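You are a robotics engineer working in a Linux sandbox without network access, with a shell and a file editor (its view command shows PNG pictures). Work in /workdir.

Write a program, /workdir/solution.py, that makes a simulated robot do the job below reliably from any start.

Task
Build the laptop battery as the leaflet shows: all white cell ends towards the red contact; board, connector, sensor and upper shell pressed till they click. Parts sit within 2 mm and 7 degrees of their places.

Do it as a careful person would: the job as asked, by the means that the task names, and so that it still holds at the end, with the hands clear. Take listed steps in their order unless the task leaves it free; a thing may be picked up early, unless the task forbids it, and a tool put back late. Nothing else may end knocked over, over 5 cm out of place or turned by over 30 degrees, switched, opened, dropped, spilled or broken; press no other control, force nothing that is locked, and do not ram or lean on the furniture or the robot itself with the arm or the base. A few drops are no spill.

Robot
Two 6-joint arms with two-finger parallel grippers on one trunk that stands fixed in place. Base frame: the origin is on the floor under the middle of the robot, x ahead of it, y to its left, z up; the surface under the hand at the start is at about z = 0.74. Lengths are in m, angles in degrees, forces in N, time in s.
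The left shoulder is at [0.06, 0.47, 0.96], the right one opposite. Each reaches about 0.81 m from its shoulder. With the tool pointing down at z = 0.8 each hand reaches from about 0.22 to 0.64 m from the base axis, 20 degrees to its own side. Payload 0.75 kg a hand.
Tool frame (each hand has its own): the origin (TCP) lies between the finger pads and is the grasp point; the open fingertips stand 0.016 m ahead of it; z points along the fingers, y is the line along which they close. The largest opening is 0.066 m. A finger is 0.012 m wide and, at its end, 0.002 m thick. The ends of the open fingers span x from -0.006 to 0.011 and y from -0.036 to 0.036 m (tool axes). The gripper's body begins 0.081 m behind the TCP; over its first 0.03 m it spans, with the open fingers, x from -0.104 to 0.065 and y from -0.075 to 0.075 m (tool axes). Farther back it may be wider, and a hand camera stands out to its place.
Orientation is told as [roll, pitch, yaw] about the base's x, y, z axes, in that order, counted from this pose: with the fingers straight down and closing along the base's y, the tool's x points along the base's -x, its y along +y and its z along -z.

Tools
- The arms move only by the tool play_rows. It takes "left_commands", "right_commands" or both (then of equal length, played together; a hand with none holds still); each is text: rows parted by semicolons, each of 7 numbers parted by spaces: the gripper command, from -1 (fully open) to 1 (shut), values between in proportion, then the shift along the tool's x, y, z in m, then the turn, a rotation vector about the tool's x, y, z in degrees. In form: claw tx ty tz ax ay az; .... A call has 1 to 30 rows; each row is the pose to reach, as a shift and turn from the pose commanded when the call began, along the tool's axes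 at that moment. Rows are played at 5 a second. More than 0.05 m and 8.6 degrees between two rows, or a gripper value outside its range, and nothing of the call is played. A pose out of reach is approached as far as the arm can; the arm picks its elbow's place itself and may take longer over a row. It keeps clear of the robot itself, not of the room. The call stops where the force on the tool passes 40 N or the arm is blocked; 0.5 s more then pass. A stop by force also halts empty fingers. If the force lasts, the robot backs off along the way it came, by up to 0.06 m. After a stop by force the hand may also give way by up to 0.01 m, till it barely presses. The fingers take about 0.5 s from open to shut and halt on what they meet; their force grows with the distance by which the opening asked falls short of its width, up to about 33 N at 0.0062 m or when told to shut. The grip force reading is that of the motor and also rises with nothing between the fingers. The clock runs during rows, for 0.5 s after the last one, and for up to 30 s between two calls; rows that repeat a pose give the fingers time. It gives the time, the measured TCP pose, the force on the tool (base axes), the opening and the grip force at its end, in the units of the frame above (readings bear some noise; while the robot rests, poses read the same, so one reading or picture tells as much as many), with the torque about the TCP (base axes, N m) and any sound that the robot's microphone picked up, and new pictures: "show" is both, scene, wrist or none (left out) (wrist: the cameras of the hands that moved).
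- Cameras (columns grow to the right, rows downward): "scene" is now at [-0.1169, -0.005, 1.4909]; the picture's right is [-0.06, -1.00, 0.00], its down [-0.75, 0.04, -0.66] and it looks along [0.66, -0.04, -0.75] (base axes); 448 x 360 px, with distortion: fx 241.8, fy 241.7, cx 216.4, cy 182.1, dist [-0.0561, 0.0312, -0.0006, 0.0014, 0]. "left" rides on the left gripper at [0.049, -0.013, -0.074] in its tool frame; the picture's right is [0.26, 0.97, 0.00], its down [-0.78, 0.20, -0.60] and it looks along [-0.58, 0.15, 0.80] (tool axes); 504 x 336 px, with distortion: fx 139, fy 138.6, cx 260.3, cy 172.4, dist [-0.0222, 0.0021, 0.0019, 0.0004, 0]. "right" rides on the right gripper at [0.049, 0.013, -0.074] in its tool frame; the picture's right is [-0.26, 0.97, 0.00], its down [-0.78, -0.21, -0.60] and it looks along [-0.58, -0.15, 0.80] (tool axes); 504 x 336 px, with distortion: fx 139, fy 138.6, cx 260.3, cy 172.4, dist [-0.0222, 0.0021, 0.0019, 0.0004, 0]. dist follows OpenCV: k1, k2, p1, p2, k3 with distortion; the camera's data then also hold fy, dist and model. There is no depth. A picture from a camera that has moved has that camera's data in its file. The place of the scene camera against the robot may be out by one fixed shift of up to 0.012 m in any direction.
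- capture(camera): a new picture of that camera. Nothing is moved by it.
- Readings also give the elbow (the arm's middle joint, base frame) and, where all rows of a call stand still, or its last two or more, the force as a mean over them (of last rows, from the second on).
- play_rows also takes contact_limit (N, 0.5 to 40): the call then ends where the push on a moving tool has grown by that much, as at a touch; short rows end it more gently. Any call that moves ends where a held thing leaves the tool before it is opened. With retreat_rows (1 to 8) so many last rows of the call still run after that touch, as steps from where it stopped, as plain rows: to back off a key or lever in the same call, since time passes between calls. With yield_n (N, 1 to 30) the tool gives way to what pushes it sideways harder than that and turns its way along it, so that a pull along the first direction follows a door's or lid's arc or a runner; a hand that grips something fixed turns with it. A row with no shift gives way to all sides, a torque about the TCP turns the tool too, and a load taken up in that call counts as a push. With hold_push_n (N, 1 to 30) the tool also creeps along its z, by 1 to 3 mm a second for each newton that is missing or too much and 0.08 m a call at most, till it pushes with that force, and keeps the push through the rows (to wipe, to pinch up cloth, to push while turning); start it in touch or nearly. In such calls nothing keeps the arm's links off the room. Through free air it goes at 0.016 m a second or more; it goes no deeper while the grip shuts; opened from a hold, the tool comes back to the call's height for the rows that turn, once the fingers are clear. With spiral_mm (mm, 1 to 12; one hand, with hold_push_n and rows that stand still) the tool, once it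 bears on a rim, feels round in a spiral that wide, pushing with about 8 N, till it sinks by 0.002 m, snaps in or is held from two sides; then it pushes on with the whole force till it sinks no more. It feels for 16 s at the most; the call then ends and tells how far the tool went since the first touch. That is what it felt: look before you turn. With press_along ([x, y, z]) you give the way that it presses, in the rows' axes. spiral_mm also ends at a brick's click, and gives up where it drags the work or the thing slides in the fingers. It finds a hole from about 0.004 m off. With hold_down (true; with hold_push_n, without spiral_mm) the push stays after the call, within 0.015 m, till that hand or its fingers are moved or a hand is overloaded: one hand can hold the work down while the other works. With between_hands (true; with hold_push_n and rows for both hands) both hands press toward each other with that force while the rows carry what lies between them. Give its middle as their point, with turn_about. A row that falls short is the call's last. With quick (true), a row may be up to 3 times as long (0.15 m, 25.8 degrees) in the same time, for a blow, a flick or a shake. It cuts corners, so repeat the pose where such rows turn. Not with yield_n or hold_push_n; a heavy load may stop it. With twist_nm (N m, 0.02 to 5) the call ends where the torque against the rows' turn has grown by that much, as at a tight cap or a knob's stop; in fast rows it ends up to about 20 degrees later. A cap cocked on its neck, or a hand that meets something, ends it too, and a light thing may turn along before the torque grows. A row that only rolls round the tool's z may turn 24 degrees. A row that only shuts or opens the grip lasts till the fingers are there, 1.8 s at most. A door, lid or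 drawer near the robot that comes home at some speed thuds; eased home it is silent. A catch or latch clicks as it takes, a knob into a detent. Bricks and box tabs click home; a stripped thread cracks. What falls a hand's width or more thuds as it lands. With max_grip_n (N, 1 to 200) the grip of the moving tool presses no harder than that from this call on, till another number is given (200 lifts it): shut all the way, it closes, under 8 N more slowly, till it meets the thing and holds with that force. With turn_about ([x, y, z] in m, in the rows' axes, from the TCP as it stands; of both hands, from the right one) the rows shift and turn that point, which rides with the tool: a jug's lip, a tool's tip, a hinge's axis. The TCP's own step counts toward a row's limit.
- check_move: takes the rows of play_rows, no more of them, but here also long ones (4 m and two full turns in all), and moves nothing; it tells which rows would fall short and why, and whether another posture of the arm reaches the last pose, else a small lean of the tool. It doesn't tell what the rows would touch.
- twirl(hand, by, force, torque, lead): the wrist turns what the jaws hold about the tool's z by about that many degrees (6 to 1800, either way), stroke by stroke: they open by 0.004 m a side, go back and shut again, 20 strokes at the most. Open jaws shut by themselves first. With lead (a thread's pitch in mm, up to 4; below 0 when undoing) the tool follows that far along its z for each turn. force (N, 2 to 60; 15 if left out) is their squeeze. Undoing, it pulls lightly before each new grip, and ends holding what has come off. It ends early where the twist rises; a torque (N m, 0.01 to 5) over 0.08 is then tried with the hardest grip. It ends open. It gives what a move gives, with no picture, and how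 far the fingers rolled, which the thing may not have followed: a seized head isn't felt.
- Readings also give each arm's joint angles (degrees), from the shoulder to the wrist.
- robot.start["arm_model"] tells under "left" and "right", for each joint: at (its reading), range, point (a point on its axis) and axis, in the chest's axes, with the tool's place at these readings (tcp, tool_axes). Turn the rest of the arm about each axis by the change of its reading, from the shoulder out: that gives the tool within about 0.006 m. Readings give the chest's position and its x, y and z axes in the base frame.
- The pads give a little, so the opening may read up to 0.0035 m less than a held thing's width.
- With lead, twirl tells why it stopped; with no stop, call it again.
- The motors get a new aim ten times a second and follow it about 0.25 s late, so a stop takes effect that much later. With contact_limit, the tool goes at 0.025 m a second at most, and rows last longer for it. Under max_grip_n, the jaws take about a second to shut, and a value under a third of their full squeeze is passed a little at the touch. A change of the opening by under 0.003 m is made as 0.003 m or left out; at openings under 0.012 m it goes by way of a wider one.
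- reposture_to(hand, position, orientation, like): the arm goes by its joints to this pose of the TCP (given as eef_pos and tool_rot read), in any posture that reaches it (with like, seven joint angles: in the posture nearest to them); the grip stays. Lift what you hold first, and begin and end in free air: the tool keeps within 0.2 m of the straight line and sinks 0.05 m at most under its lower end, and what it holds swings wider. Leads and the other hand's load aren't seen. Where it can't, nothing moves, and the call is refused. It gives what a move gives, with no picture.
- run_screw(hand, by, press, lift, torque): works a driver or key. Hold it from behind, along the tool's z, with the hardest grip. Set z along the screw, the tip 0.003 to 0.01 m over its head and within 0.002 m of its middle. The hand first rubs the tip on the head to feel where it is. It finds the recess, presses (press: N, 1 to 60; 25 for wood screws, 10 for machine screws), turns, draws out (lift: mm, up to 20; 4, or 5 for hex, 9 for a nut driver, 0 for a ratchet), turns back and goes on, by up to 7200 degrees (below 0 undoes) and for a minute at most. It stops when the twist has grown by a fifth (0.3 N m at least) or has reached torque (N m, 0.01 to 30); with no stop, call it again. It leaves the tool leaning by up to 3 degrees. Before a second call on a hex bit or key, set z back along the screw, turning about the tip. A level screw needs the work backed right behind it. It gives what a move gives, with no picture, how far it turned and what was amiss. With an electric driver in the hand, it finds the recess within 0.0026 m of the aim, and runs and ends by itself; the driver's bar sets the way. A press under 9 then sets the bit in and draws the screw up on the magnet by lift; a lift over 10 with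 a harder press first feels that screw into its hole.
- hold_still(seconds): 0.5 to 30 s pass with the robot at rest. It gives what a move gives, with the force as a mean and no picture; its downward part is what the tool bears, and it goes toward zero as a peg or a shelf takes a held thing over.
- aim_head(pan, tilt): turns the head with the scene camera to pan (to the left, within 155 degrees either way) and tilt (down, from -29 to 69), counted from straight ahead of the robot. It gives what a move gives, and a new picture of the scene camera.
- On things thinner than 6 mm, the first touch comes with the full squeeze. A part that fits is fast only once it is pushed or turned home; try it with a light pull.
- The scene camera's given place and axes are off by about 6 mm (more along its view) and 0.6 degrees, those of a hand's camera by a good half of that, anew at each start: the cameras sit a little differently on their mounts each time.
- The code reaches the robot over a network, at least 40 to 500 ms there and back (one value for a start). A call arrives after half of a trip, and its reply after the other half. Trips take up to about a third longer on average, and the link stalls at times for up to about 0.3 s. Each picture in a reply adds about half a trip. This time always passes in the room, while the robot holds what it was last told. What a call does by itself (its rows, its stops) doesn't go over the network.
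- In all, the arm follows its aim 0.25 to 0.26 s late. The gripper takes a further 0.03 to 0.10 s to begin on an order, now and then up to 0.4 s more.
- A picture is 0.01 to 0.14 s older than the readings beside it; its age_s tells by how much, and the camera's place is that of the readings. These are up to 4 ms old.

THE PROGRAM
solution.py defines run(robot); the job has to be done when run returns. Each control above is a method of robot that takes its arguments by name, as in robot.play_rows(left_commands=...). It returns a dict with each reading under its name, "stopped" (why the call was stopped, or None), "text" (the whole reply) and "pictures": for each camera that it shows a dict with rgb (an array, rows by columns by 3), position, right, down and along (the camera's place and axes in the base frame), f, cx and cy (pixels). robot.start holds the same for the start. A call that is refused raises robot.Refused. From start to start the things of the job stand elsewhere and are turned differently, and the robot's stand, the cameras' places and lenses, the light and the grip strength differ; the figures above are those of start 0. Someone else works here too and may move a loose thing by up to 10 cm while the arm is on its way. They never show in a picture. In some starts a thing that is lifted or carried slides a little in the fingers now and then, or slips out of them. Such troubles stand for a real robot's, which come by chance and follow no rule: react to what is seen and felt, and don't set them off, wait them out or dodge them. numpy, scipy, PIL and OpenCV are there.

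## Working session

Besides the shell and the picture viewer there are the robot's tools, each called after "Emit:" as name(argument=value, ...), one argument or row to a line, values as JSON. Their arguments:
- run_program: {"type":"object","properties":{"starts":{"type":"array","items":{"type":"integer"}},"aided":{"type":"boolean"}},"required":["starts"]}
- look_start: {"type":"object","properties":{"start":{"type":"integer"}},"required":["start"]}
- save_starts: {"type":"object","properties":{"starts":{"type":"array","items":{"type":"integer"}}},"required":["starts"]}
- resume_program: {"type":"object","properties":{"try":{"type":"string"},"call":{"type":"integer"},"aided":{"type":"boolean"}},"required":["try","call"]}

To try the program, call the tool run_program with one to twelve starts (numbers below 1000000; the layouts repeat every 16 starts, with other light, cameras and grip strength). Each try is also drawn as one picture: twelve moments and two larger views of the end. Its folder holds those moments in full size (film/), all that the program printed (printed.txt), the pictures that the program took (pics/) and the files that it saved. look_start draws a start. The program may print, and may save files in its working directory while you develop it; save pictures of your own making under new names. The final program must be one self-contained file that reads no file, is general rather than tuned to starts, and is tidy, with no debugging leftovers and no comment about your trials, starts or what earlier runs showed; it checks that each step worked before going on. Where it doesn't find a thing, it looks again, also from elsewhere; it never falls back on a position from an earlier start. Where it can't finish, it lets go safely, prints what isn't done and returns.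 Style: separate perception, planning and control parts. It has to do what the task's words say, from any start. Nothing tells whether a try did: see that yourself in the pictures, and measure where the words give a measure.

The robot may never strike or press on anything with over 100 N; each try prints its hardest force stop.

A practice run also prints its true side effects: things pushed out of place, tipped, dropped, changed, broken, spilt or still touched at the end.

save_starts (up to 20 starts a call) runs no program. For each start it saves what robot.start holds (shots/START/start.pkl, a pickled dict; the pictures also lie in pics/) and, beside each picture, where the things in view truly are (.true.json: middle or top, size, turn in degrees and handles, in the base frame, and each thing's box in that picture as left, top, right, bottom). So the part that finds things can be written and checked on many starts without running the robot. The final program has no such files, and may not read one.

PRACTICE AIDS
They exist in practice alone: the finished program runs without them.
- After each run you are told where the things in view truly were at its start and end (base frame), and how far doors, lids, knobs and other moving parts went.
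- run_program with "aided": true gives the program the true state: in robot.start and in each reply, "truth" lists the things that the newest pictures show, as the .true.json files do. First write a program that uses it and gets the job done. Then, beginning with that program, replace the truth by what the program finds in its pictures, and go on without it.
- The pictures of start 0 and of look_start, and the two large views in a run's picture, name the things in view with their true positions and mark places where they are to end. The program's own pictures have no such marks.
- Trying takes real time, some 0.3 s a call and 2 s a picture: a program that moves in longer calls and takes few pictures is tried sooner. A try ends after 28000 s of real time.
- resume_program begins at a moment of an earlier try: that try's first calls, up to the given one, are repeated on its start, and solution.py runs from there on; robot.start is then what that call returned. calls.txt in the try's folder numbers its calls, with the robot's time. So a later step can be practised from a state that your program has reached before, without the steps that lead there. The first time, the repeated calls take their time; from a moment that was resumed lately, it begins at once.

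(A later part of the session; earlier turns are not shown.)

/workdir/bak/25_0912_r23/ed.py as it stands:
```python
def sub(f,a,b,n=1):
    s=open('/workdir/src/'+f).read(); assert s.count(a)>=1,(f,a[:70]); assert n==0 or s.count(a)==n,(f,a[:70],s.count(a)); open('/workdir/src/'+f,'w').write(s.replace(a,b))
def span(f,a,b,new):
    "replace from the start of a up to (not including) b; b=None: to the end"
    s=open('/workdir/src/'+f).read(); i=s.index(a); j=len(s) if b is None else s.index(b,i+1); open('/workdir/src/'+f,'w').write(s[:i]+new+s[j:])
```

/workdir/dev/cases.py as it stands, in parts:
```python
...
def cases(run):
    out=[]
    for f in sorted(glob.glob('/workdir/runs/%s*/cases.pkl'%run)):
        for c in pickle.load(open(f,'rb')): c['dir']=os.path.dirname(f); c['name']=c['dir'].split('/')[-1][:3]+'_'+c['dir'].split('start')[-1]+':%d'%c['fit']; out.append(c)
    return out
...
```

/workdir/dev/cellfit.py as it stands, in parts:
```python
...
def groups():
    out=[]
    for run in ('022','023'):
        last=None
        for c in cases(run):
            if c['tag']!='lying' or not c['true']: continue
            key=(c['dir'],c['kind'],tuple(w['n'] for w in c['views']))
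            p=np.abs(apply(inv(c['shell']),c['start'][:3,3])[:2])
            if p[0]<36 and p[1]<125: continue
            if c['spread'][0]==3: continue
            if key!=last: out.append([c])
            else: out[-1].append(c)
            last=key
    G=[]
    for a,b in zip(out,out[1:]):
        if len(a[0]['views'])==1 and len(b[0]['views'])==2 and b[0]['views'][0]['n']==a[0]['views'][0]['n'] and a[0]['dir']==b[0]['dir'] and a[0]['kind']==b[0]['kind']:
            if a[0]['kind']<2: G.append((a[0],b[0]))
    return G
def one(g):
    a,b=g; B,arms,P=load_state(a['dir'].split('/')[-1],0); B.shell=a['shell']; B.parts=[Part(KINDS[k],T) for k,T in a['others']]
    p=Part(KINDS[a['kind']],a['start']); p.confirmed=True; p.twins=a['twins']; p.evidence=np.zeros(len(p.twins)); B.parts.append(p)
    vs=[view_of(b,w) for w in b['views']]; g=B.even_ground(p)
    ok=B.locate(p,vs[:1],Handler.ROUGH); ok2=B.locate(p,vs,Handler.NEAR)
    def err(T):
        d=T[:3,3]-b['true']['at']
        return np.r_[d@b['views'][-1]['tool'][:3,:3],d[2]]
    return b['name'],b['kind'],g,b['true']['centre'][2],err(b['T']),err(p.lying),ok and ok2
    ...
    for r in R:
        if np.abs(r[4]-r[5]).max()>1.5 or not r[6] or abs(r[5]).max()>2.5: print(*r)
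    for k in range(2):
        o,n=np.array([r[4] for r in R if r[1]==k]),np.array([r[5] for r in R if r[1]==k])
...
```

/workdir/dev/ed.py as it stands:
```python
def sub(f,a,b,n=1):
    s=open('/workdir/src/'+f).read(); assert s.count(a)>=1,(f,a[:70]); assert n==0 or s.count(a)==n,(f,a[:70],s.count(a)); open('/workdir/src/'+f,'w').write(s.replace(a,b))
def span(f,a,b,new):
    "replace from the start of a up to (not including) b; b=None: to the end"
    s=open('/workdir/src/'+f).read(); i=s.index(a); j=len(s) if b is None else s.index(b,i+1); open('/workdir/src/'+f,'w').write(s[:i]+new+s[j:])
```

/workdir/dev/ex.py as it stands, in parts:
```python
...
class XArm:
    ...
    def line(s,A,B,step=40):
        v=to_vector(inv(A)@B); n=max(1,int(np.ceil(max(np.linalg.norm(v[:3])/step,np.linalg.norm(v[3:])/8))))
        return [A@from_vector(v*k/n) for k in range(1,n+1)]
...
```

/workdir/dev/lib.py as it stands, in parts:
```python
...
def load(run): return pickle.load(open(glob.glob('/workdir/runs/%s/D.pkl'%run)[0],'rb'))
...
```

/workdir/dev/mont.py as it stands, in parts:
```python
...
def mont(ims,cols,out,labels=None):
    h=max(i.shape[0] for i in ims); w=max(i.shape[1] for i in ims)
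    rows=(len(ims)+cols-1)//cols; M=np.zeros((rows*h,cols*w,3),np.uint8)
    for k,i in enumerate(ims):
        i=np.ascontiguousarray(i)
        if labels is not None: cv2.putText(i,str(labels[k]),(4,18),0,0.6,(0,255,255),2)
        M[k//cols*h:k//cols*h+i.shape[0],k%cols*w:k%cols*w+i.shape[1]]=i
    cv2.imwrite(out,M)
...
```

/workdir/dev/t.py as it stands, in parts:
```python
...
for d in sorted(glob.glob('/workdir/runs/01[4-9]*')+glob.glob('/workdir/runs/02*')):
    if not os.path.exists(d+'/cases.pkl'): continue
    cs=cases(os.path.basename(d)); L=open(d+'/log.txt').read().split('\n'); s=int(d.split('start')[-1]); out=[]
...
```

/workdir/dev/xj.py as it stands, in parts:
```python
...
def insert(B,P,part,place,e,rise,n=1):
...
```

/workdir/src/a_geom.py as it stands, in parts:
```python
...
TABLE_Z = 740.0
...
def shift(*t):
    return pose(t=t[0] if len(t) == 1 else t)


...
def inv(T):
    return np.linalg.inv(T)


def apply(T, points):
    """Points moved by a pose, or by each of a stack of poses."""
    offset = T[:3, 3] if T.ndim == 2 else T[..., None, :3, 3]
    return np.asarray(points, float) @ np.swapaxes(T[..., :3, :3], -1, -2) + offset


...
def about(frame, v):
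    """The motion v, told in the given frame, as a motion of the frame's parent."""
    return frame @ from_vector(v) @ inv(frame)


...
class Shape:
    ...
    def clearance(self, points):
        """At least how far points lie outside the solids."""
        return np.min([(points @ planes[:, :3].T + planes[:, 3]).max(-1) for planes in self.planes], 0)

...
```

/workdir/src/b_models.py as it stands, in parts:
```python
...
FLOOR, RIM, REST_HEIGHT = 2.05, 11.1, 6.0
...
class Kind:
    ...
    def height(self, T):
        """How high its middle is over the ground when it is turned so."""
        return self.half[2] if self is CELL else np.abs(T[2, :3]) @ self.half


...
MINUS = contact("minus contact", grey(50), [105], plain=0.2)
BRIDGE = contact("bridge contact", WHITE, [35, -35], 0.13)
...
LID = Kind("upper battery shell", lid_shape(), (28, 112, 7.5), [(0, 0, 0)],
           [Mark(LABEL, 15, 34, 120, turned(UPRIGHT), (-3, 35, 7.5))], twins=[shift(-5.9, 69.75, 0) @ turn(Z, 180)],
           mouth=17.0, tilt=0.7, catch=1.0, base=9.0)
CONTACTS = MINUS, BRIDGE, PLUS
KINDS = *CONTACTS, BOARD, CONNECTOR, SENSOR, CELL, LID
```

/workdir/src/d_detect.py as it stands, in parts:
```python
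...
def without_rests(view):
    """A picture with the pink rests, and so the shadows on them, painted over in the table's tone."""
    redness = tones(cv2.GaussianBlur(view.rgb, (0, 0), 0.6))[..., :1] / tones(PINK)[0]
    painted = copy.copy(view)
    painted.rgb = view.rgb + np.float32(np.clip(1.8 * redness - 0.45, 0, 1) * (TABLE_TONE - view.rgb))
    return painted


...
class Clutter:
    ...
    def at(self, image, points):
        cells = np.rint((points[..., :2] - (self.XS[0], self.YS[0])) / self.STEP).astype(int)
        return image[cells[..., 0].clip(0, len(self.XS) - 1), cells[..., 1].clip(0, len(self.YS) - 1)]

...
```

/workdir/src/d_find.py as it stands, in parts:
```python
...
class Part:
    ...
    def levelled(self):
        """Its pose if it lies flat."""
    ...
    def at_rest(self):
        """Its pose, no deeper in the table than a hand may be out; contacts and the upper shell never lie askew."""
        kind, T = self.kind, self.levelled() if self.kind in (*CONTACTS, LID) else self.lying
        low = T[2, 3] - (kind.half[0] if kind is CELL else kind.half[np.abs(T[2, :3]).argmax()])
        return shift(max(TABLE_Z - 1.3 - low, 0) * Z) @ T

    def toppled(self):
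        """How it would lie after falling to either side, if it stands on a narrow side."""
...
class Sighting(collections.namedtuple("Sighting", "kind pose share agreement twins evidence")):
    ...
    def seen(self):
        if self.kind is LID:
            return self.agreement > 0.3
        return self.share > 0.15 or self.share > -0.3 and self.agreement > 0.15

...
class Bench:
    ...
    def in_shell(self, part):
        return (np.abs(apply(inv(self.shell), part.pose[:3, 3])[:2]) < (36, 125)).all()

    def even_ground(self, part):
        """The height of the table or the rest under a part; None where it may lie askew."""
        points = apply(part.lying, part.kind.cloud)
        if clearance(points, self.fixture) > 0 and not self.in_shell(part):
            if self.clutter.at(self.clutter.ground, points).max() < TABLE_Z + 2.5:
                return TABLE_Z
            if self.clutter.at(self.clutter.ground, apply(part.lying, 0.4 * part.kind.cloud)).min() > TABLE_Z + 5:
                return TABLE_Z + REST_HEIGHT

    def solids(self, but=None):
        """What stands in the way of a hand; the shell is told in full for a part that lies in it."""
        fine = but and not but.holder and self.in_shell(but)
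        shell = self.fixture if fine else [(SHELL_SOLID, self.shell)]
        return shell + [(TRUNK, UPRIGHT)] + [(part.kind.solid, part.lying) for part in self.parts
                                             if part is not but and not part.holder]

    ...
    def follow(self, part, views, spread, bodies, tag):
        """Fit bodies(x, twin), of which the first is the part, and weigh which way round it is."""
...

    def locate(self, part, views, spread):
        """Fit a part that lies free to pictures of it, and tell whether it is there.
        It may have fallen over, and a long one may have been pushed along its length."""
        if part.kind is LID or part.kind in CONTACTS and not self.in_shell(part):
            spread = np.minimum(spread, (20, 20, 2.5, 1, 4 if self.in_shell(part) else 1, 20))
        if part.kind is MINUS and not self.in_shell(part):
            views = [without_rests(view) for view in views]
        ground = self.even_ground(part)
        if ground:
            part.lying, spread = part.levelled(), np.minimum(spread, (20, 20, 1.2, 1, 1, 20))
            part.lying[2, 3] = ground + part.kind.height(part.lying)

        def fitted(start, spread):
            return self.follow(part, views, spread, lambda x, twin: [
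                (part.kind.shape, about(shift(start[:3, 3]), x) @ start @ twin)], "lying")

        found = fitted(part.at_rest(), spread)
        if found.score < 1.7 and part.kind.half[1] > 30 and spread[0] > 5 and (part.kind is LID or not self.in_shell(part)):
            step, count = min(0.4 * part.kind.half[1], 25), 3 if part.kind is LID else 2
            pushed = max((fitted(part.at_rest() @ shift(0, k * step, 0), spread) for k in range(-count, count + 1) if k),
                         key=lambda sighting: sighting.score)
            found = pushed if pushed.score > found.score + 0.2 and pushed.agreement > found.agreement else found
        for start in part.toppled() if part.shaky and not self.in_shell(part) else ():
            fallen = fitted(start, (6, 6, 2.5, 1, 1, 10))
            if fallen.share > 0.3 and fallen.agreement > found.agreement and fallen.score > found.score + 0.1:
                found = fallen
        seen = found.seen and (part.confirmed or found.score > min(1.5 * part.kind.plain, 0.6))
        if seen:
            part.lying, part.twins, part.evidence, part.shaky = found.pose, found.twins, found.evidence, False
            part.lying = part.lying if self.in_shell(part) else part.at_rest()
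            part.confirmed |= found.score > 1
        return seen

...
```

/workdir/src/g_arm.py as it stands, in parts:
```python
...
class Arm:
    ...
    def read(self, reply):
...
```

View /workdir/v/a.png

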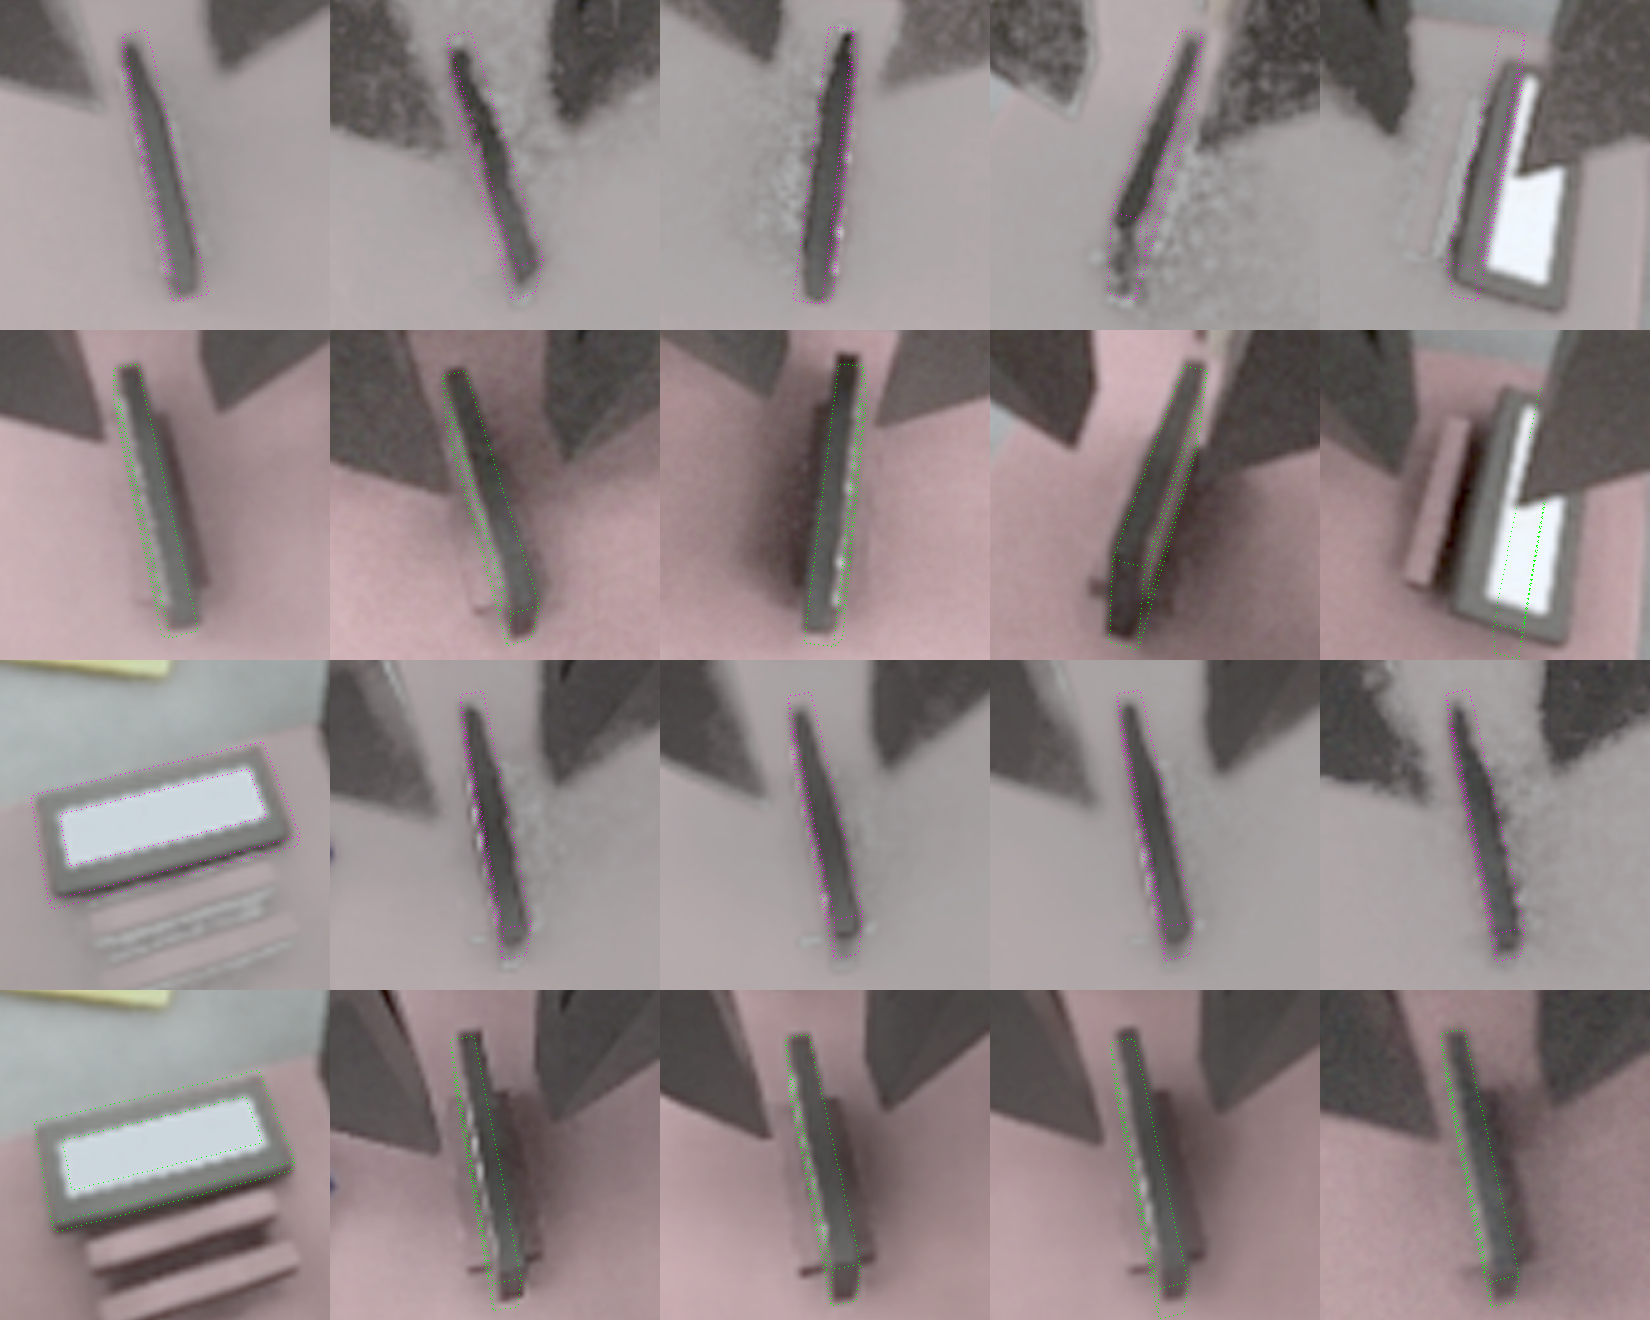

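```bash
cd /workdir && sed -n '/STEP 1 /,/STEP 3/p' runs/023_start129/log.txt | grep -v "fit .* shell" | cut -c1-170 | head -90; sed -n '/STEP 2 /,/STEP 3/p' runs/023_start127/log.txt | grep -v "fit .* shell" | cut -c1-170 | head -70
```

```text
[72 219] === STEP 1 bridge contact cpu 55
[72 219] plan bridge contact 4.1 (right,False) (left,False) [430.0 -117.5 755.0]
[74 229]  fit 31 lying bridge contact agr 0.43 len 227 [-0.1 1.2 -0.6 -0.0 -0.1 -0.5] share 0.18 [0.0]
[74 229]    truth lying err [-0.1 1.7 -0.6] tool [-1.7 0.3 0.6] start off 0.5 tilt 0 
[75 232]  fit 32 lying bridge contact agr 0.39 len 525 [-0.3 -0.2 1.4 -0.5 0.1 0.0] share 0.09 [0.0]
[75 232]    truth lying err [-0.4 1.5 0.8] tool [-1.4 0.6 -0.8] start off 1.8 tilt 0 
[78 236] at the grasp right [-0.4 -0.5 -0.0]
[79 238] gap 39.1 of 40.0
[80 240]  fit 33 held bridge contact agr 0.45 len 323 [-0.3 -0.1 0.1 0.0 3.7 0.1] share 0.34 [0.0]
[80 240]    truth held err [-0.1 1.8 0.2] tool [-1.8 0.3 -0.1] start off 1.7 tilt 1 
[80 240] plan bridge contact 3.8 (right,False) (left,False) [431.9 -115.2 781.2]
[82 247]  fit 34 held bridge contact agr 0.53 len 321 [-0.1 0.0 -0.1 0.6 -4.4 -0.1] share 0.59 [0.0]
[82 247]    truth held err [0.2 -1.3 -0.6] tool [-1.2 -0.5 0.7] start off 1.4 tilt 3 
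[88 258]  fit 35 lying bridge contact agr 0.58 len 258 [-0.4 0.7 -0.2 -0.4 -0.2 0.1] share 0.82 [0.0]
[88 258]    truth lying err [0.3 -0.5 -0.3] tool [-0.6 -0.0 0.3] start off 1.3 tilt 0 
[88 258]  fit 36 lying bridge contact agr 0.27 len 293 [4.3 -5.5 3.0 -0.1 -0.1 0.2] share -0.89 [0.0]
[88 258]    truth lying err [-0.7 2.8 -4.1] tool [2.7 0.8 4.2] start off 12.0 tilt 0 UNSEEN
[88 258]  fit 37 lying bridge contact agr 0.31 len 269 [0.2 1.3 1.5 -0.0 0.0 -0.0] share -0.61 [0.0]
[88 258]    truth lying err [6.4 -9.3 -5.6] tool [-11.3 0.7 5.5] start off 14.2 tilt 0 UNSEEN
[88 258] plan bridge contact 1.0 (left,False) [291.3 -31.5 748.7]
[90 266]  fit 38 lying bridge contact agr 0.45 len 233 [-1.0 0.5 0.0 -0.1 -0.0 0.0] share 0.40 [0.0]
[90 266]    truth lying err [-0.8 -0.0 -0.3] tool [0.7 0.4 0.3] start off 0.7 tilt 0 
[91 268]  fit 39 lying bridge contact agr 0.41 len 523 [-0.2 0.1 0.1 -0.1 0.1 0.1] share -0.49 [0.0]
[91 268]    truth lying err [-0.9 0.1 -0.2] tool [0.8 0.5 0.2] start off 0.8 tilt 0 UNSEEN
[91 268] TROUBLE the bridge contact is not where it was seen
[93 272] plan bridge contact 4.1 (right,False) (left,False) [357.5 -157.5 752.7]
[95 280]  fit 40 lying bridge contact agr 0.45 len 233 [1.6 0.1 0.9 -0.1 -0.1 -0.4] share 0.21 [0.0]
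[95 280]    truth lying err [1.1 0.6 -1.5] tool [-0.7 -1.1 1.5] start off 2.4 tilt 0 
[96 281]  fit 41 lying bridge contact agr 0.42 len 526 [-0.3 -0.3 1.0 -0.8 0.1 -0.1] share 0.24 [0.0]
[96 281]    truth lying err [0.8 0.3 -0.5] tool [-0.3 -0.8 0.5] start off 1.9 tilt 0 
[101 288] at the grasp right [1.0 -0.7 -0.0]
[102 290] gap 39.1 of 40.0
[103 292]  fit 42 held bridge contact agr 0.46 len 323 [-0.4 -0.1 -0.5 0.2 3.8 0.2] share 0.40 [0.0]
[103 292]    truth held err [-0.0 1.3 -1.0] tool [-1.3 0.2 1.0] start off 1.9 tilt 0 
[103 292] plan bridge contact 3.8 (right,False) (left,False) [358.0 -156.7 780.0]
[105 300]  fit 43 held bridge contact agr 0.53 len 324 [0.3 0.0 -0.8 1.0 -2.8 0.1] share 0.55 [0.0]
[105 300]    truth held err [-0.1 -1.0 -0.4] tool [-0.7 -0.6 0.5] start off 1.7 tilt 3 
[111 310]  fit 44 lying bridge contact agr 0.49 len 284 [-0.6 0.6 1.0 1.1 0.6 -0.2] share 0.53 [0.0]
[111 310]    truth lying err [-0.7 -0.3 0.1] tool [0.1 -0.7 -0.1] start off 1.3 tilt 0 
[111 310]  fit 45 lying bridge contact agr 0.37 len 292 [6.1 -11.2 -1.6 0.2 0.3 7.3] share 0.15 [0.0]
[111 310]    truth lying err [0.3 -2.7 -9.6] tool [-2.3 -1.3 9.6] start off 13.0 tilt 0 
[111 310]  fit 46 lying bridge contact agr 0.37 len 291 [-5.1 7.6 -2.1 0.2 0.3 7.2] share 0.16 [0.0]
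[111 310]    truth lying err [-0.6 0.2 1.0] tool [0.5 -0.4 -1.0] start off 9.2 tilt 90 
[111 310] plan bridge contact 1.0 (left,False) [292.3 -30.3 753.1]
[113 318]  fit 47 lying bridge contact agr 0.40 len 234 [0.2 1.1 0.1 -0.2 -0.1 0.4] share 0.53 [0.0]
[113 318]    truth lying err [-0.5 0.7 0.2] tool [-0.0 -0.9 -0.2] start off 0.8 tilt 0 
[114 320]  fit 48 lying bridge contact agr 0.37 len 506 [-0.5 -0.4 -1.3 -0.4 -0.3 0.5] share -0.04 [0.0]
[114 320]    truth lying err [-1.0 0.3 -1.1] tool [-0.7 -0.8 1.1] start off 0.9 tilt 0 
[120 329] at the grasp left [0.2 -0.5 -0.0]
[121 331] gap 2.9 of 4.0
[122 332]  fit 49 held bridge contact agr 0.28 len 177 [-0.1 0.0 -0.1 -0.2 0.9 0.3] share -0.85 [0.0]
[122 332]    truth held err [-1.2 -0.8 -1.0] tool [-1.4 0.0 1.0] start off 1.8 tilt 1 UNSEEN
[122 332] plan bridge contact 0.5 (left,False) [292.8 -31.8 779.0]
[123 336]  fit 51 held bridge contact agr 0.38 len 178 [0.1 -0.1 0.0 0.1 -0.3 -0.1] share -0.68 [0.0]
[123 336]    truth held err [-1.0 0.2 -1.0] tool [-1.1 -0.2 0.9] start off 1.5 tilt 10 UNSEEN
[124 339]  fit 53 held bridge contact agr 0.39 len 177 [0.1 -0.0 0.0 0.1 0.0 0.1] share -0.70 [0.0]
[124 339]    truth held err [-0.7 -0.0 -1.5] tool [-0.9 0.0 1.4] start off 1.7 tilt 10 UNSEEN
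[125 341] hover toe 12.1 heel 19.2 back 2.8 across -0.4
[126 343] dip toe 1.7 heel 8.8 back 2.8 across -0.1 wanted 2.1
[127 345] slide toe 1.2 heel 7.9 back -0.7 across -0.5
[128 346] heel toe 0.7 heel 4.7 back -1.2 across -1.0
[129 348] level toe -0.4 heel -0.4 back -1.3 across -0.9
[130 350]  fit 55 held bridge contact agr 0.41 len 135 [-0.1 0.0 -0.1 0.2 0.3 0.1] share -0.64 [0.0]
[130 350]    truth held err [0.0 0.8 -0.7] tool [0.0 -0.8 0.7] start off 1.2 tilt 0 UNSEEN
[130 350] down toe -0.7 heel -0.9 back -0.4 across -0.1
[134 358]  fit 57 lying bridge contact agr 0.51 len 231 [0.1 0.4 -0.3 -0.0 0.1 0.2] share 0.05 [0.0]
[134 358]    truth lying err [0.5 0.4 0.7] tool [0.4 -0.4 -0.8] start off 1.1 tilt 0 
[134 358] review bridge contact [0.5 -0.1 0.7 0.3 -0.1 0.7] True
[134 358] === STEP 2 bridge contact cpu 67
[147 404] found bridge contact (1.18,292,-35,742) (0.16,402,172,760) (0.07,292,-32,749) (0.02,335,35,749) (-0.11,412,188,744)
[147 404] plan bridge contact 3.6 (right,False) (left,True) [292.5 -35.0 742.0]
[148 418]  fit 58 lying bridge contact agr 0.65 len 283 [1.8 0.0 0.6 -0.2 -0.3 1.6] share 0.88 [0.0]
[148 418]    truth lying err [0.3 0.0 0.6] tool [-0.1 0.2 -0.6] start off 1.5 tilt 90 
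[149 420]  fit 59 lying bridge contact agr 0.66 len 628 [-0.0 -0.1 0.4 0.1 -0.6 0.1] share 0.76 [0.0]
[149 420]    truth lying err [0.3 -0.1 1.0] tool [-0.2 0.1 -1.0] start off 0.7 tilt 90 
[152 424] at the grasp right [0.0 0.4 -0.5]
[153 427] gap 39.1 of 40.0
[154 428]  fit 60 held bridge contact agr 0.63 len 366 [-0.3 0.3 0.3 -1.3 -1.9 -0.6] share 0.47 [0.0]
[154 428]    truth held err [-0.3 -0.5 0.6] tool [-0.2 -0.5 -0.6] start off 1.3 tilt 90 
[154 428] plan bridge contact 3.1 (right,False) (left,True) [294.7 -34.5 767.6]
[155 431]  fit 61 held bridge contact agr 0.61 len 360 [-0.0 -0.0 0.4 -0.2 4.1 -0.0] share 0.58 [0.0]
[155 431]    truth held err [-0.2 0.6 0.1] tool [0.6 -0.1 0.1] start off 0.7 tilt 65 
[157 438]  fit 62 offered bridge contact agr 0.30 len 533 [-2.1 -0.1 0.4 -0.2 0.2 -0.3] share 0.79 [0.0]
[157 438]    truth offered err [0.9 -1.4 -2.7] tool [-0.3 1.7 2.6] start off 3.4 tilt 65 
[158 440]  fit 63 offered bridge contact agr 0.27 len 1093 [-0.3 -0.5 0.1 1.2 0.6 -0.2] share 0.52 [0.0]
[158 440]    truth offered err [1.3 -1.6 -2.3] tool [-0.7 1.2 2.7] start off 3.2 tilt 64 
[163 447] at the grasp left [-0.2 -0.2 0.2]
[164 449] gap 2.9 of 4.0
[168 458]  fit 64 held bridge contact agr 0.23 len 165 [-0.8 0.3 -0.3 1.2 1.1 0.9] share -0.31 [0.0]
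[168 458]    truth held err [1.1 -2.1 -2.6] tool [-0.4 1.4 3.3] start off 3.8 tilt 64 UNSEEN
[117 285] === STEP 2 bridge contact cpu 69
[117 285] plan bridge contact 3.2 (right,False) [345.0 -175.0 755.0]
[120 295]  fit 53 lying bridge contact agr 0.19 len 253 [16.7 -3.3 -1.5 -0.2 -0.0 10.1] share -0.04 [0.0]
[120 295]    truth lying err [-26.3 -6.3 -1.5] tool [-24.7 3.6 10.4] start off 43.1 tilt 180 
[121 297]  fit 54 lying bridge contact agr 0.18 len 502 [0.4 0.1 1.0 -0.5 -0.3 -1.2] share -0.05 [0.0]
[121 297]    truth lying err [-25.9 -6.2 -0.5] tool [-24.9 -1.3 9.4] start off 27.1 tilt 180 
[125 301] at the grasp right [-0.2 -0.1 -1.0]
[127 304] gap 2.3 of 4.0
[128 306]  fit 55 held bridge contact agr 0.07 len 175 [-1.2 0.4 0.2 0.9 -1.8 2.0] share -0.66 [0.0]
[128 306]    truth held err [-27.8 -5.3 -1.3] tool [-26.1 -2.2 10.8] start off 27.0 tilt 176 UNSEEN
[128 306] plan bridge contact 1.7 (right,False) [361.2 -178.3 780.7]
[130 314]  fit 57 held bridge contact agr 0.21 len 173 [-0.1 0.2 0.2 0.0 -0.5 1.1] share -0.80 [0.0]
[130 314]    truth held err [30.0 -1.7 1.2] tool [-26.9 -2.8 13.1] start off 29.8 tilt 173 UNSEEN
[131 317]  fit 59 held bridge contact agr 0.31 len 174 [0.0 -0.0 -0.1 -0.4 0.3 -0.1] share -0.95 [0.0]
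[131 317]    truth held err [30.8 -1.6 1.0] tool [-27.6 -3.4 13.3] start off 30.9 tilt 174 UNSEEN
[132 319] hover toe 12.0 heel 18.8 back 2.7 across 0.2
[133 321] dip toe 6.8 heel 13.9 back 3.6 across 1.1 wanted 2.1
[136 325]  fit 62 held bridge contact agr 0.27 len 172 [0.4 -0.1 -0.2 -0.5 0.5 -0.5] share -1.07 [0.0]
[136 325]    truth held err [29.8 -0.6 0.8] tool [-26.7 -2.1 13.2] start off 30.3 tilt 174 UNSEEN
[137 327] hover toe 11.9 heel 18.8 back 4.3 across -0.3
[138 329] dip toe 7.3 heel 14.5 back 5.7 across 1.9 wanted 2.1
[141 334] TROUBLE the bridge contact has slipped out
[156 378] found bridge contact (1.02,412,30,749) (0.78,488,95,751) (0.72,488,65,751) (0.54,492,118,744) (0.38,492,72,744)
[156 378] plan bridge contact 1.2 (left,False) [412.5 30.0 749.0]
[158 392]  fit 65 lying bridge contact agr 0.43 len 208 [1.2 -1.5 0.7 0.0 -0.1 -2.2] share 0.56 [0.0]
[158 392]    truth lying err [-0.3 -0.5 -6.3] tool [-0.3 0.5 6.3] start off 7.2 tilt 160 
[158 392]  fit 66 lying bridge contact agr 0.20 len 202 [-2.1 14.7 0.9 -0.1 0.0 -3.0] share -0.21 [0.0]
[158 392]    truth lying err [-3.6 4.7 -13.1] tool [-3.6 -4.7 13.1] start off 17.3 tilt 160 
[158 392]  fit 67 lying bridge contact agr 0.20 len 202 [-1.4 -7.3 1.2 -0.1 0.0 -3.0] share -0.19 [0.0]
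[158 392]    truth lying err [-2.9 4.7 -12.8] tool [-2.9 -4.7 12.8] start off 18.5 tilt 160 
[159 394]  fit 68 lying bridge contact agr 0.39 len 455 [0.4 0.0 0.6 0.1 -0.2 -0.2] share 0.36 [0.0]
[159 394]    truth lying err [0.0 -0.5 -5.7] tool [0.0 0.5 5.7] start off 6.3 tilt 160 
[166 401] at the grasp left [0.5 -0.2 -1.1]
[168 404] gap 3.0 of 4.0
[169 406]  fit 69 held bridge contact agr 0.35 len 196 [1.1 0.2 -0.3 -0.5 -3.5 -0.1] share -0.54 [0.0]
[169 406]    truth held err [1.4 -0.3 -5.7] tool [1.5 0.2 5.7] start off 6.0 tilt 160 UNSEEN
[169 406] plan bridge contact 0.5 (left,False) [415.4 27.7 773.3]
[170 408]  fit 71 held bridge contact agr 0.39 len 192 [-1.1 0.2 -0.2 0.3 -1.3 0.6] share -0.40 [0.0]
[170 408]    truth held err [-0.0 -1.1 -6.0] tool [-1.3 1.3 5.9] start off 6.2 tilt 147 UNSEEN
[171 411]  fit 73 held bridge contact agr 0.40 len 191 [-0.0 -0.0 0.0 -0.1 0.4 0.2] share -0.14 [0.0]
[171 411]    truth held err [-0.5 -1.4 -6.2] tool [-2.0 1.4 5.9] start off 6.3 tilt 145 
[175 416] hover toe 10.9 heel 17.9 back 2.7 across 0.9
[176 418] dip toe 2.3 heel 9.2 back 1.6 across 0.5 wanted 2.1
[177 419] slide toe 2.4 heel 9.2 back -2.6 across -3.0
[178 420] heel toe 2.9 heel 7.0 back -3.3 across -3.3
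[179 422] level toe 3.8 heel 3.9 back -3.2 across -4.2
[180 423]  fit 75 held bridge contact agr 0.42 len 192 [0.0 0.0 0.0 0.2 0.4 0.2] share -0.19 [0.0]
[180 423]    truth held err [-1.4 -0.4 -6.1] tool [-1.8 0.3 6.0] start off 6.3 tilt 155 
[180 423] down toe 3.8 heel 3.9 back -2.8 across -3.2
[185 430]  fit 77 held bridge contact agr 0.44 len 186 [0.0 0.0 -0.0 0.1 0.4 0.2] share -0.20 [0.0]
[185 430]    truth held err [-0.7 0.1 -5.3] tool [-1.0 -0.1 5.2] start off 5.3 tilt 155 
[185 430] down toe 3.5 heel 3.8 back -3.0 across -4.6
[190 437]  fit 79 held bridge contact agr 0.43 len 187 [-0.1 0.0 -0.0 0.2 0.3 0.2] share -0.31 [0.0]
[190 437]    truth held err [-0.5 -1.2 -6.3] tool [-0.9 1.1 6.2] start off 6.4 tilt 155 UNSEEN
[190 437] down toe 3.6 heel 3.8 back -2.9 across -6.1
[195 443]  fit 81 held bridge contact agr 0.44 len 186 [-0.0 0.0 0.0 0.0 0.3 0.1] share -0.26 [0.0]
[195 443]    truth held err [-0.7 -1.6 -5.4] tool [-1.0 1.5 5.3] start off 5.6 tilt 155 
[195 443] down toe 3.4 heel 3.8 back -3.0 across -5.5
[198 450]  fit 84 held bridge contact agr 0.42 len 189 [-0.1 -0.1 0.1 0.1 0.1 -0.1] share -0.28 [0.0]
[198 450]    truth held err [-0.5 -1.0 -3.4] tool [-1.3 0.9 3.2] start off 3.5 tilt 147 
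[200 453] hover toe 12.4 heel 19.2 back 4.0 across 0.0
[201 455] dip toe 2.6 heel 9.7 back 4.4 across -0.3 wanted 2.1
[202 456] slide toe 2.8 heel 9.6 back -1.8 across -1.6
[203 457] heel toe 4.3 heel 8.4 back -2.7 across -3.3
[204 459] slide toe 3.9 heel 10.4 back -2.3 across -3.1
[205 460] heel toe 4.4 heel 8.4 back -2.9 across -4.5
[206 461] heel toe 4.4 heel 8.3 back -2.9 across -4.4
[207 462] heel toe 4.4 heel 8.3 back -3.0 across -4.7
[208 464] slide toe 5.3 heel 11.5 back -3.4 across -3.9
[211 469]  fit 87 held bridge contact agr 0.41 len 185 [-0.1 -0.1 0.1 0.1 0.2 -0.1] share -0.40 [0.0]
```

```bash
cd /workdir && cat > dev/seenstat.py <<'E'
import glob,re,numpy as np,cv2,pickle,sys
sys.path.insert(0,'dev')
from lib import *
rows=[]
for d in sorted(glob.glob('runs/02[0-3]_*')):
    if not os.path.exists(d+'/cases.pkl'): continue
    C={c['fit']:c for c in pickle.load(open(d+'/cases.pkl','rb'))}
    for m in re.finditer(r'fit (\d+) (lying|held) (.*?) agr (\S+) len (\d+) \[.*?\] share (\S+)',open(d+'/log.txt').read()):
        c=C.get(int(m[1]))
        if not c or not c['true']: continue
        p=np.abs(apply(inv(c['shell']),c['start'][:3,3])[:2]); ins=p[0]<36 and p[1]<125
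        rows.append((d[5:]+':'+m[1],m[2],c['kind'],float(m[4]),float(m[6]),np.linalg.norm(c['T'][:3,3]-c['true']['at']),ins,c['spread'][0],len(c['views'])))
pickle.dump(rows,open('/tmp/seen.pkl','wb'))
ims=[]
for tag,ins in ('lying',False),('held',None):
  for k in range(8):
    im=np.full((400,400,3),255,np.uint8)
    P=lambda a,s:(int(a*550),int(400-(max(s,-1.9)+2)*130))
    for a in (.1,.2,.3,.4,.5): cv2.line(im,P(a,-2),P(a,1),(220,)*3)
    for s in (-1,-.5,0,.5): cv2.line(im,P(0,s),P(1,s),(220,)*3 if s else (150,)*3)
    for r in rows:
        if r[1]==tag and r[2]==k and ins in(None,r[6]):
            cv2.circle(im,P(r[3],r[4]),2,(0,160,0) if r[5]<4 else (0,0,255) if r[5]>7 else (0,200,230),-1 if r[8]==1 else 1)
    cv2.putText(im,tag+' '+KINDS[k].name,(3,395),0,.5,(0,0,0)); ims.append(im)
mont(ims,4,'v/a.png')
E
dev/py dev/seenstat.py
```

```text
(no output)
```

View /workdir/v/a.png

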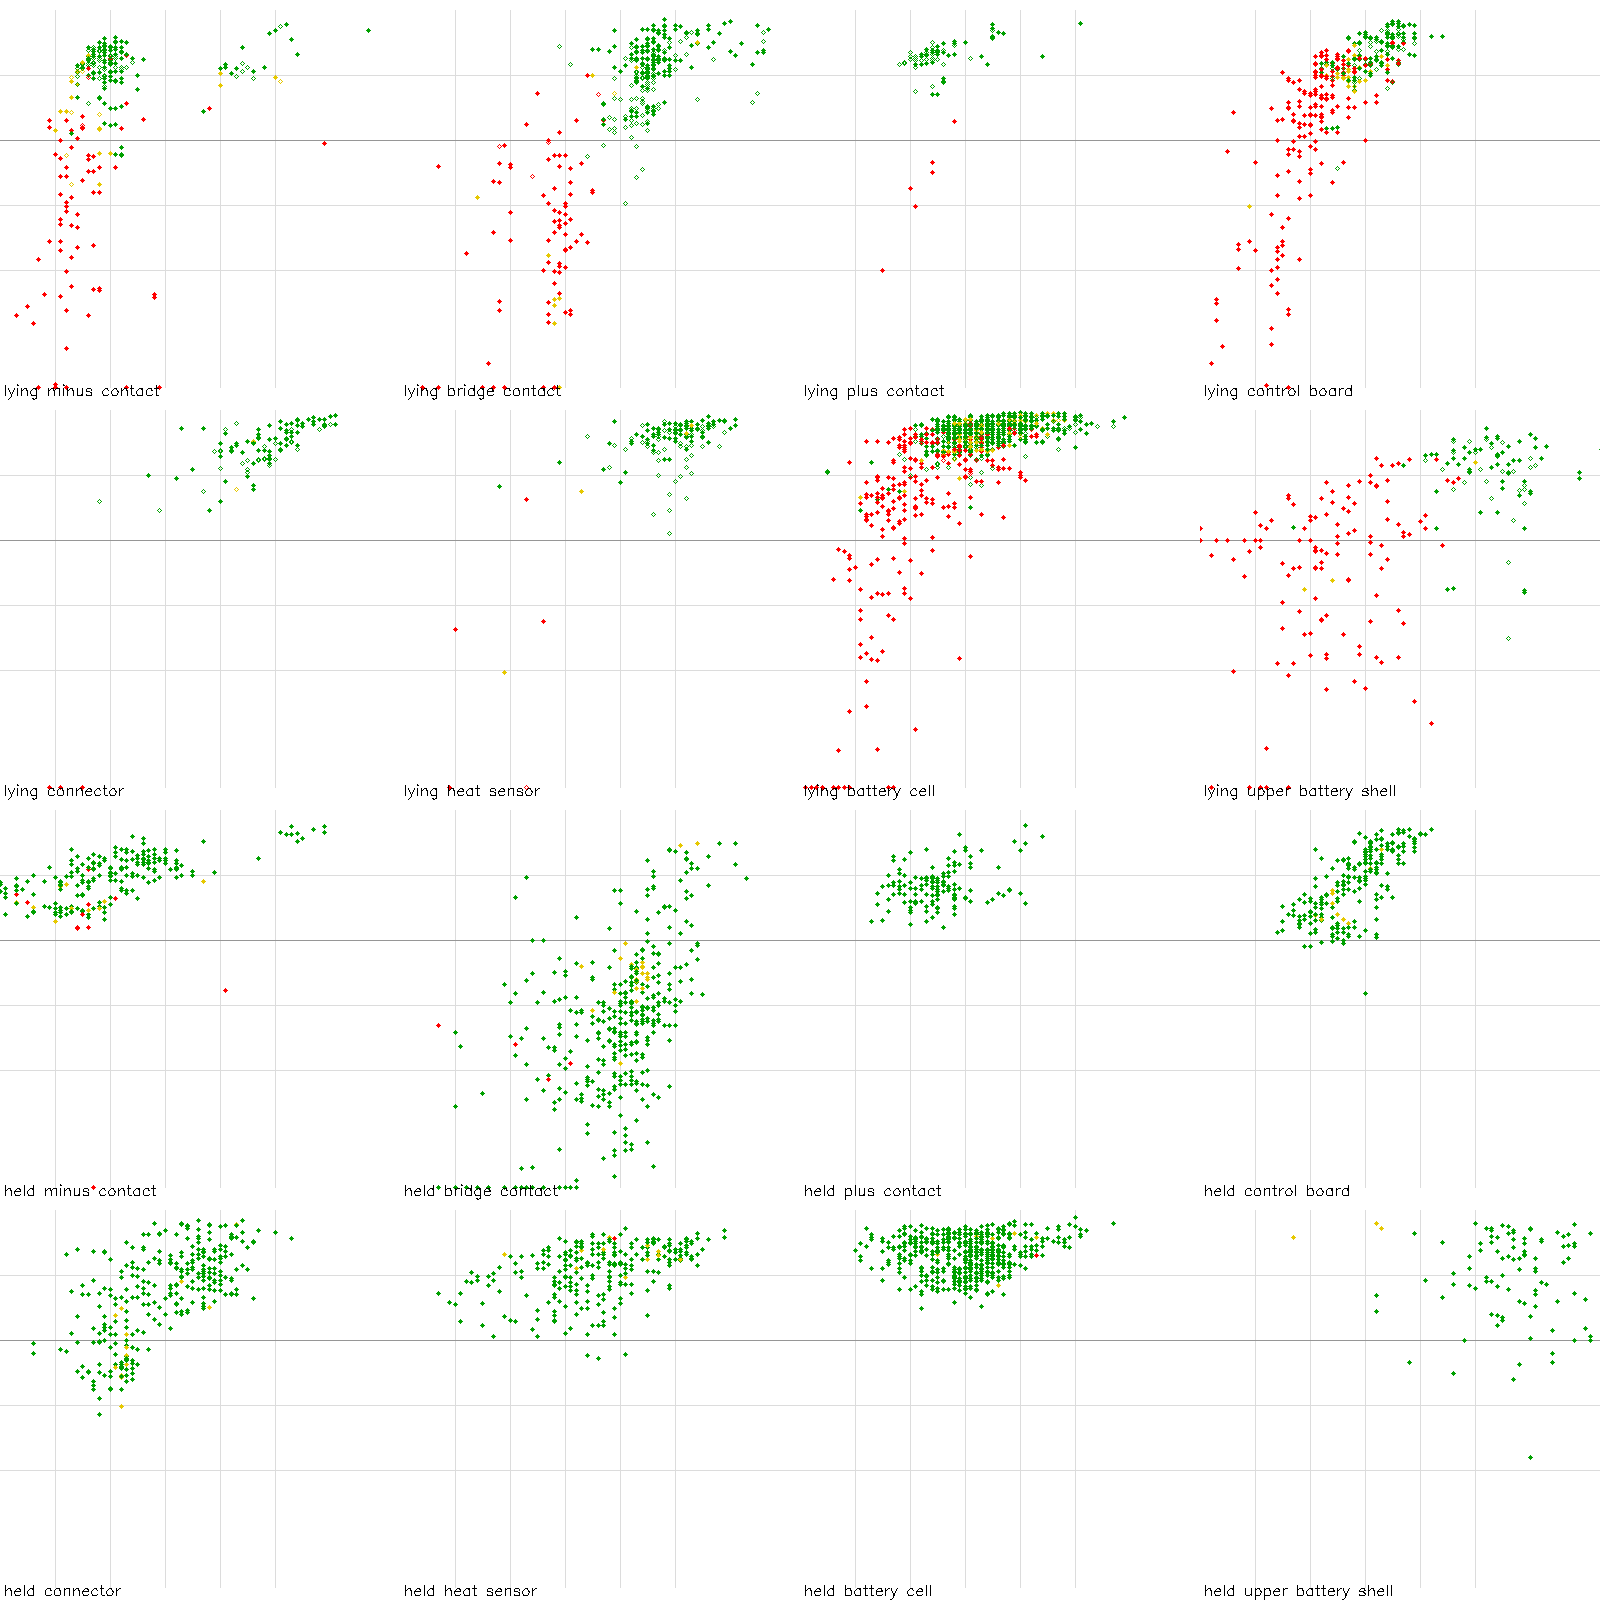

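```bash
cd /workdir && python3 - <<'E'
import sys; sys.path.insert(0,'dev')
from ed import *
span('d_find.py','    def locate(self, part, views, spread):','        seen = found.seen and','''    def locate(self, part, views, spread):
        """Fit a part that lies free to pictures of it, and tell whether it is there. Most likely it lies flat.
        It may have fallen over, and a long one may have been pushed along its length."""
        kind, outside, rough = part.kind, not self.in_shell(part), spread[0] > 5
        if kind is MINUS and outside:
            views = [without_rests(view) for view in views]
        if kind is LID or kind in CONTACTS and outside:
            spread = np.minimum(spread, (20, 20, 2.5, 1, 1 if outside else 4, 20))

        def fitted(start, spread):
            return self.follow(part, views, spread, lambda x, twin: [
                (kind.shape, about(shift(start[:3, 3]), x) @ start @ twin)], "lying")

        start, flat = part.at_rest(), self.flat_pose(part)
        found = fitted(start, spread)
        if flat is not None:
            start, spread = flat, np.minimum(spread, (20, 20, 1.2, 1, 1, 20))
            level = fitted(start, spread)
            found = level if level.score > found.score - 0.2 else found
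        if found.score < 1.7 and kind.half[1] > 30 and rough and (kind is LID or outside):
            step, count = min(0.4 * kind.half[1], 25), 3 if kind is LID else 2
            pushed = max((fitted(start @ shift(0, k * step, 0), spread) for k in range(-count, count + 1) if k),
                         key=lambda sighting: sighting.score)
            found = pushed if pushed.score > found.score + 0.2 and pushed.agreement > found.agreement else found
        for start in part.toppled() if outside and (part.shaky or rough) else ():
            fallen = fitted(start, (6, 6, 3, 1, 1, 10))
            if fallen.share > 0.3 and fallen.agreement > found.agreement and fallen.score > found.score + 0.1:
                found = fallen
''')
span('d_find.py','    def even_ground(self, part):','    def solids(self, but=None):','''    def flat_pose(self, part):
        """How a part lies if it lies flat on the table or a rest; None where the ground is uneven."""
        T, cloud, clutter = part.levelled(), part.kind.cloud, self.clutter
        if self.in_shell(part) or clearance(apply(T, cloud), self.fixture) < 0:
            return None
        on_table = clutter.at(clutter.ground, apply(T, cloud)).max() < TABLE_Z + 2.5
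        on_rest = clutter.at(clutter.ground, apply(T, 0.4 * cloud)).min() > TABLE_Z + 5
        T[2, 3] = TABLE_Z + REST_HEIGHT * on_rest + part.kind.height(T)
        return T if on_table or on_rest else None

''')
sub('d_find.py','''        return self.share > 0.15 or''','''        if self.kind is BRIDGE:
            return self.share + 6 * self.agreement > 1.9
        return self.share > 0.15 or''')
sub('../dev/cellfit.py',"if a[0]['kind']<2:","if True:")
sub('../dev/cellfit.py',"for k in range(2):","for k in range(8):")
sub('../dev/cellfit.py',"g=B.even_ground(p)","g=B.flat_pose(p) is not None")
sub('../dev/cellfit.py',"np.abs(r[4]-r[5]).max()>1.5 or ","")
sub('../dev/cellfit.py',"abs(r[5]).max()>2.5","abs(r[5][1:]).max()>2.5")
E
dev/py - <<'E' 2>/dev/null || true
E
python3 -c "
import pickle
R=pickle.load(open('/tmp/seen.pkl','rb'))
for r in R:
    if r[1]=='lying' and r[2]==1 and r[6] and (r[4]+6*r[3]<2.2 or r[5]>4): print(r)
"; time dev/py dev/cellfit.py
```

```text
('020_start105:53', 'lying', 1, 0.31, -2.33, np.float64(97.15417194467132), np.True_, np.float64(6.0), 1)
('020_start105:54', 'lying', 1, 0.28, 0.0, np.float64(93.28357440145098), np.True_, np.float64(6.0), 1)
('020_start105:56', 'lying', 1, 0.36, 0.06, np.float64(78.45015356842882), np.True_, np.float64(2.0), 2)
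('020_start105:57', 'lying', 1, 0.35, -0.1, np.float64(77.99406102190144), np.True_, np.float64(6.0), 1)
('020_start105:59', 'lying', 1, 0.34, -0.48, np.float64(105.32272128131977), np.True_, np.float64(6.0), 1)
('023_start127:145', 'lying', 1, 0.46, 0.15, np.float64(4.225772327232972), np.True_, np.float64(0.4), 1)
333
022_138:49 1 True 0.751 [ -9.96 -17.04  -1.4    1.41] [ -7.39 -16.84  -3.99   4.  ] False
023_118:17 0 True 0.755 [-0.3   0.39 -0.82  0.88] [-2.9   1.37  3.17 -1.96] True
023_118:31 0 True 0.751 [ 15.26 -65.9   -3.16   3.13] [ 17.08 -66.4    0.98  -1.01] True
023_118:40 0 True 0.751 [ 1.73  9.04 -3.38  3.39] [-1.61  7.12 -3.74  3.75] True
023_118:45 0 False 0.748 [ 3.01  0.48 -4.55  4.55] [ 2.24  0.37 -3.27  3.27] True
023_118:64 1 True 0.755 [-46.05 -65.14   0.92  -1.4 ] [-31.97 -65.41  -0.47   0.  ] False
023_119:94 4 True 0.743 [ 2.62  4.35  0.79 -0.62] [ 2.47  4.33  0.95 -0.79] True
023_119:110 5 True 0.743 [ 0.45  2.67  0.83 -0.72] [ 0.38  2.59  0.71 -0.6 ] True
023_120:184 6 False 0.755 [-1.54  1.02  3.05 -2.99] [-1.54  1.02  3.05 -2.99] True
023_127:54 1 True 0.755 [-24.91  -1.26   9.39  -0.45] [-39.67  -9.07  14.21   0.  ] False
023_127:68 1 True 0.756 [ 0.04  0.46  5.65 -5.65] [-0.63  0.59  6.59 -6.59] True
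023_127:250 6 False 0.755 [-1.08  0.62  3.28 -3.2 ] [-1.08  0.62  3.28 -3.2 ] True
023_128:204 6 False 0.752 [-2.65 -0.47  3.57 -3.35] [-2.65 -0.47  3.57 -3.35] True
023_128:245 6 True 0.749 [-0.95 -1.19  4.53 -2.79] [-1.46 -1.34  3.01 -1.3 ] True
023_129:48 1 True 0.753 [-0.68 -0.81  1.07 -1.07] [-1.44 -0.49  3.77 -3.77] True
023_132:132 5 False 0.749 [-0.75  1.52  3.82 -3.25] [-0.75  1.52  3.82 -3.25] True
023_146:117 5 True 0.743 [-57.56 -46.52  -0.82  -0.88] [-57.47 -46.62  -1.39  -0.31] False
minus contact 41 old [[0.67 0.48 0.85 0.85]
 [1.72 3.   2.95 3.07]] new [[1.09 0.62 0.5  0.53]
 [2.24 1.76 1.11 1.11]]
bridge contact 65 old [[0.55 0.49 0.71 0.68]
 [1.27 0.94 1.5  1.42]] new [[0.63 0.49 0.47 0.45]
 [1.23 0.98 0.94 0.79]]
plus contact 20 old [[0.62 0.54 0.73 0.73]
 [1.24 0.93 1.18 1.18]] new [[0.55 0.51 0.33 0.34]
 [1.33 0.93 0.57 0.61]]
control board 21 old [[0.56 0.47 0.92 0.94]
 [0.95 0.97 1.82 1.54]] new [[0.41 0.42 0.83 0.76]
 [0.89 0.95 1.24 1.22]]
connector 21 old [[0.49 0.51 0.58 0.61]
 [0.91 0.95 1.3  1.22]] new [[0.5  0.51 0.35 0.37]
 [0.7  0.94 0.92 0.9 ]]
heat sensor 29 old [[0.45 0.47 1.1  1.11]
 [1.16 1.44 1.99 2.  ]] new [[0.36 0.5  0.71 0.68]
 [1.15 1.45 1.29 1.3 ]]
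battery cell 119 old [[0.57 0.47 1.34 1.17]
 [1.51 0.93 2.76 2.68]] new [[0.53 0.46 0.93 0.89]
 [1.17 0.97 1.36 1.3 ]]
upper battery shell 17 old [[0.83 0.4  0.41 0.41]
 [1.21 0.73 0.78 0.91]] new [[0.83 0.4  0.39 0.4 ]
 [1.21 0.74 0.74 0.8 ]]
real	5m10.065s
user	9m50.083s
sys	0m1.633s
```

```bash
cd /workdir && sed -n '/STEP 2 /,$p' runs/023_start118/log.txt | grep -v "fit .* shell" | grep "plan\|TROUBLE\|gap\|grasp\|STEP\|found\|truth held\|STOP" | cut -c1-170 | head -90; grep -n STEP runs/023_start118/log.txt
```

```text
23:[33 108] === STEP 0 minus contact cpu 46
171:[210 611] === STEP 1 bridge contact cpu 94
```

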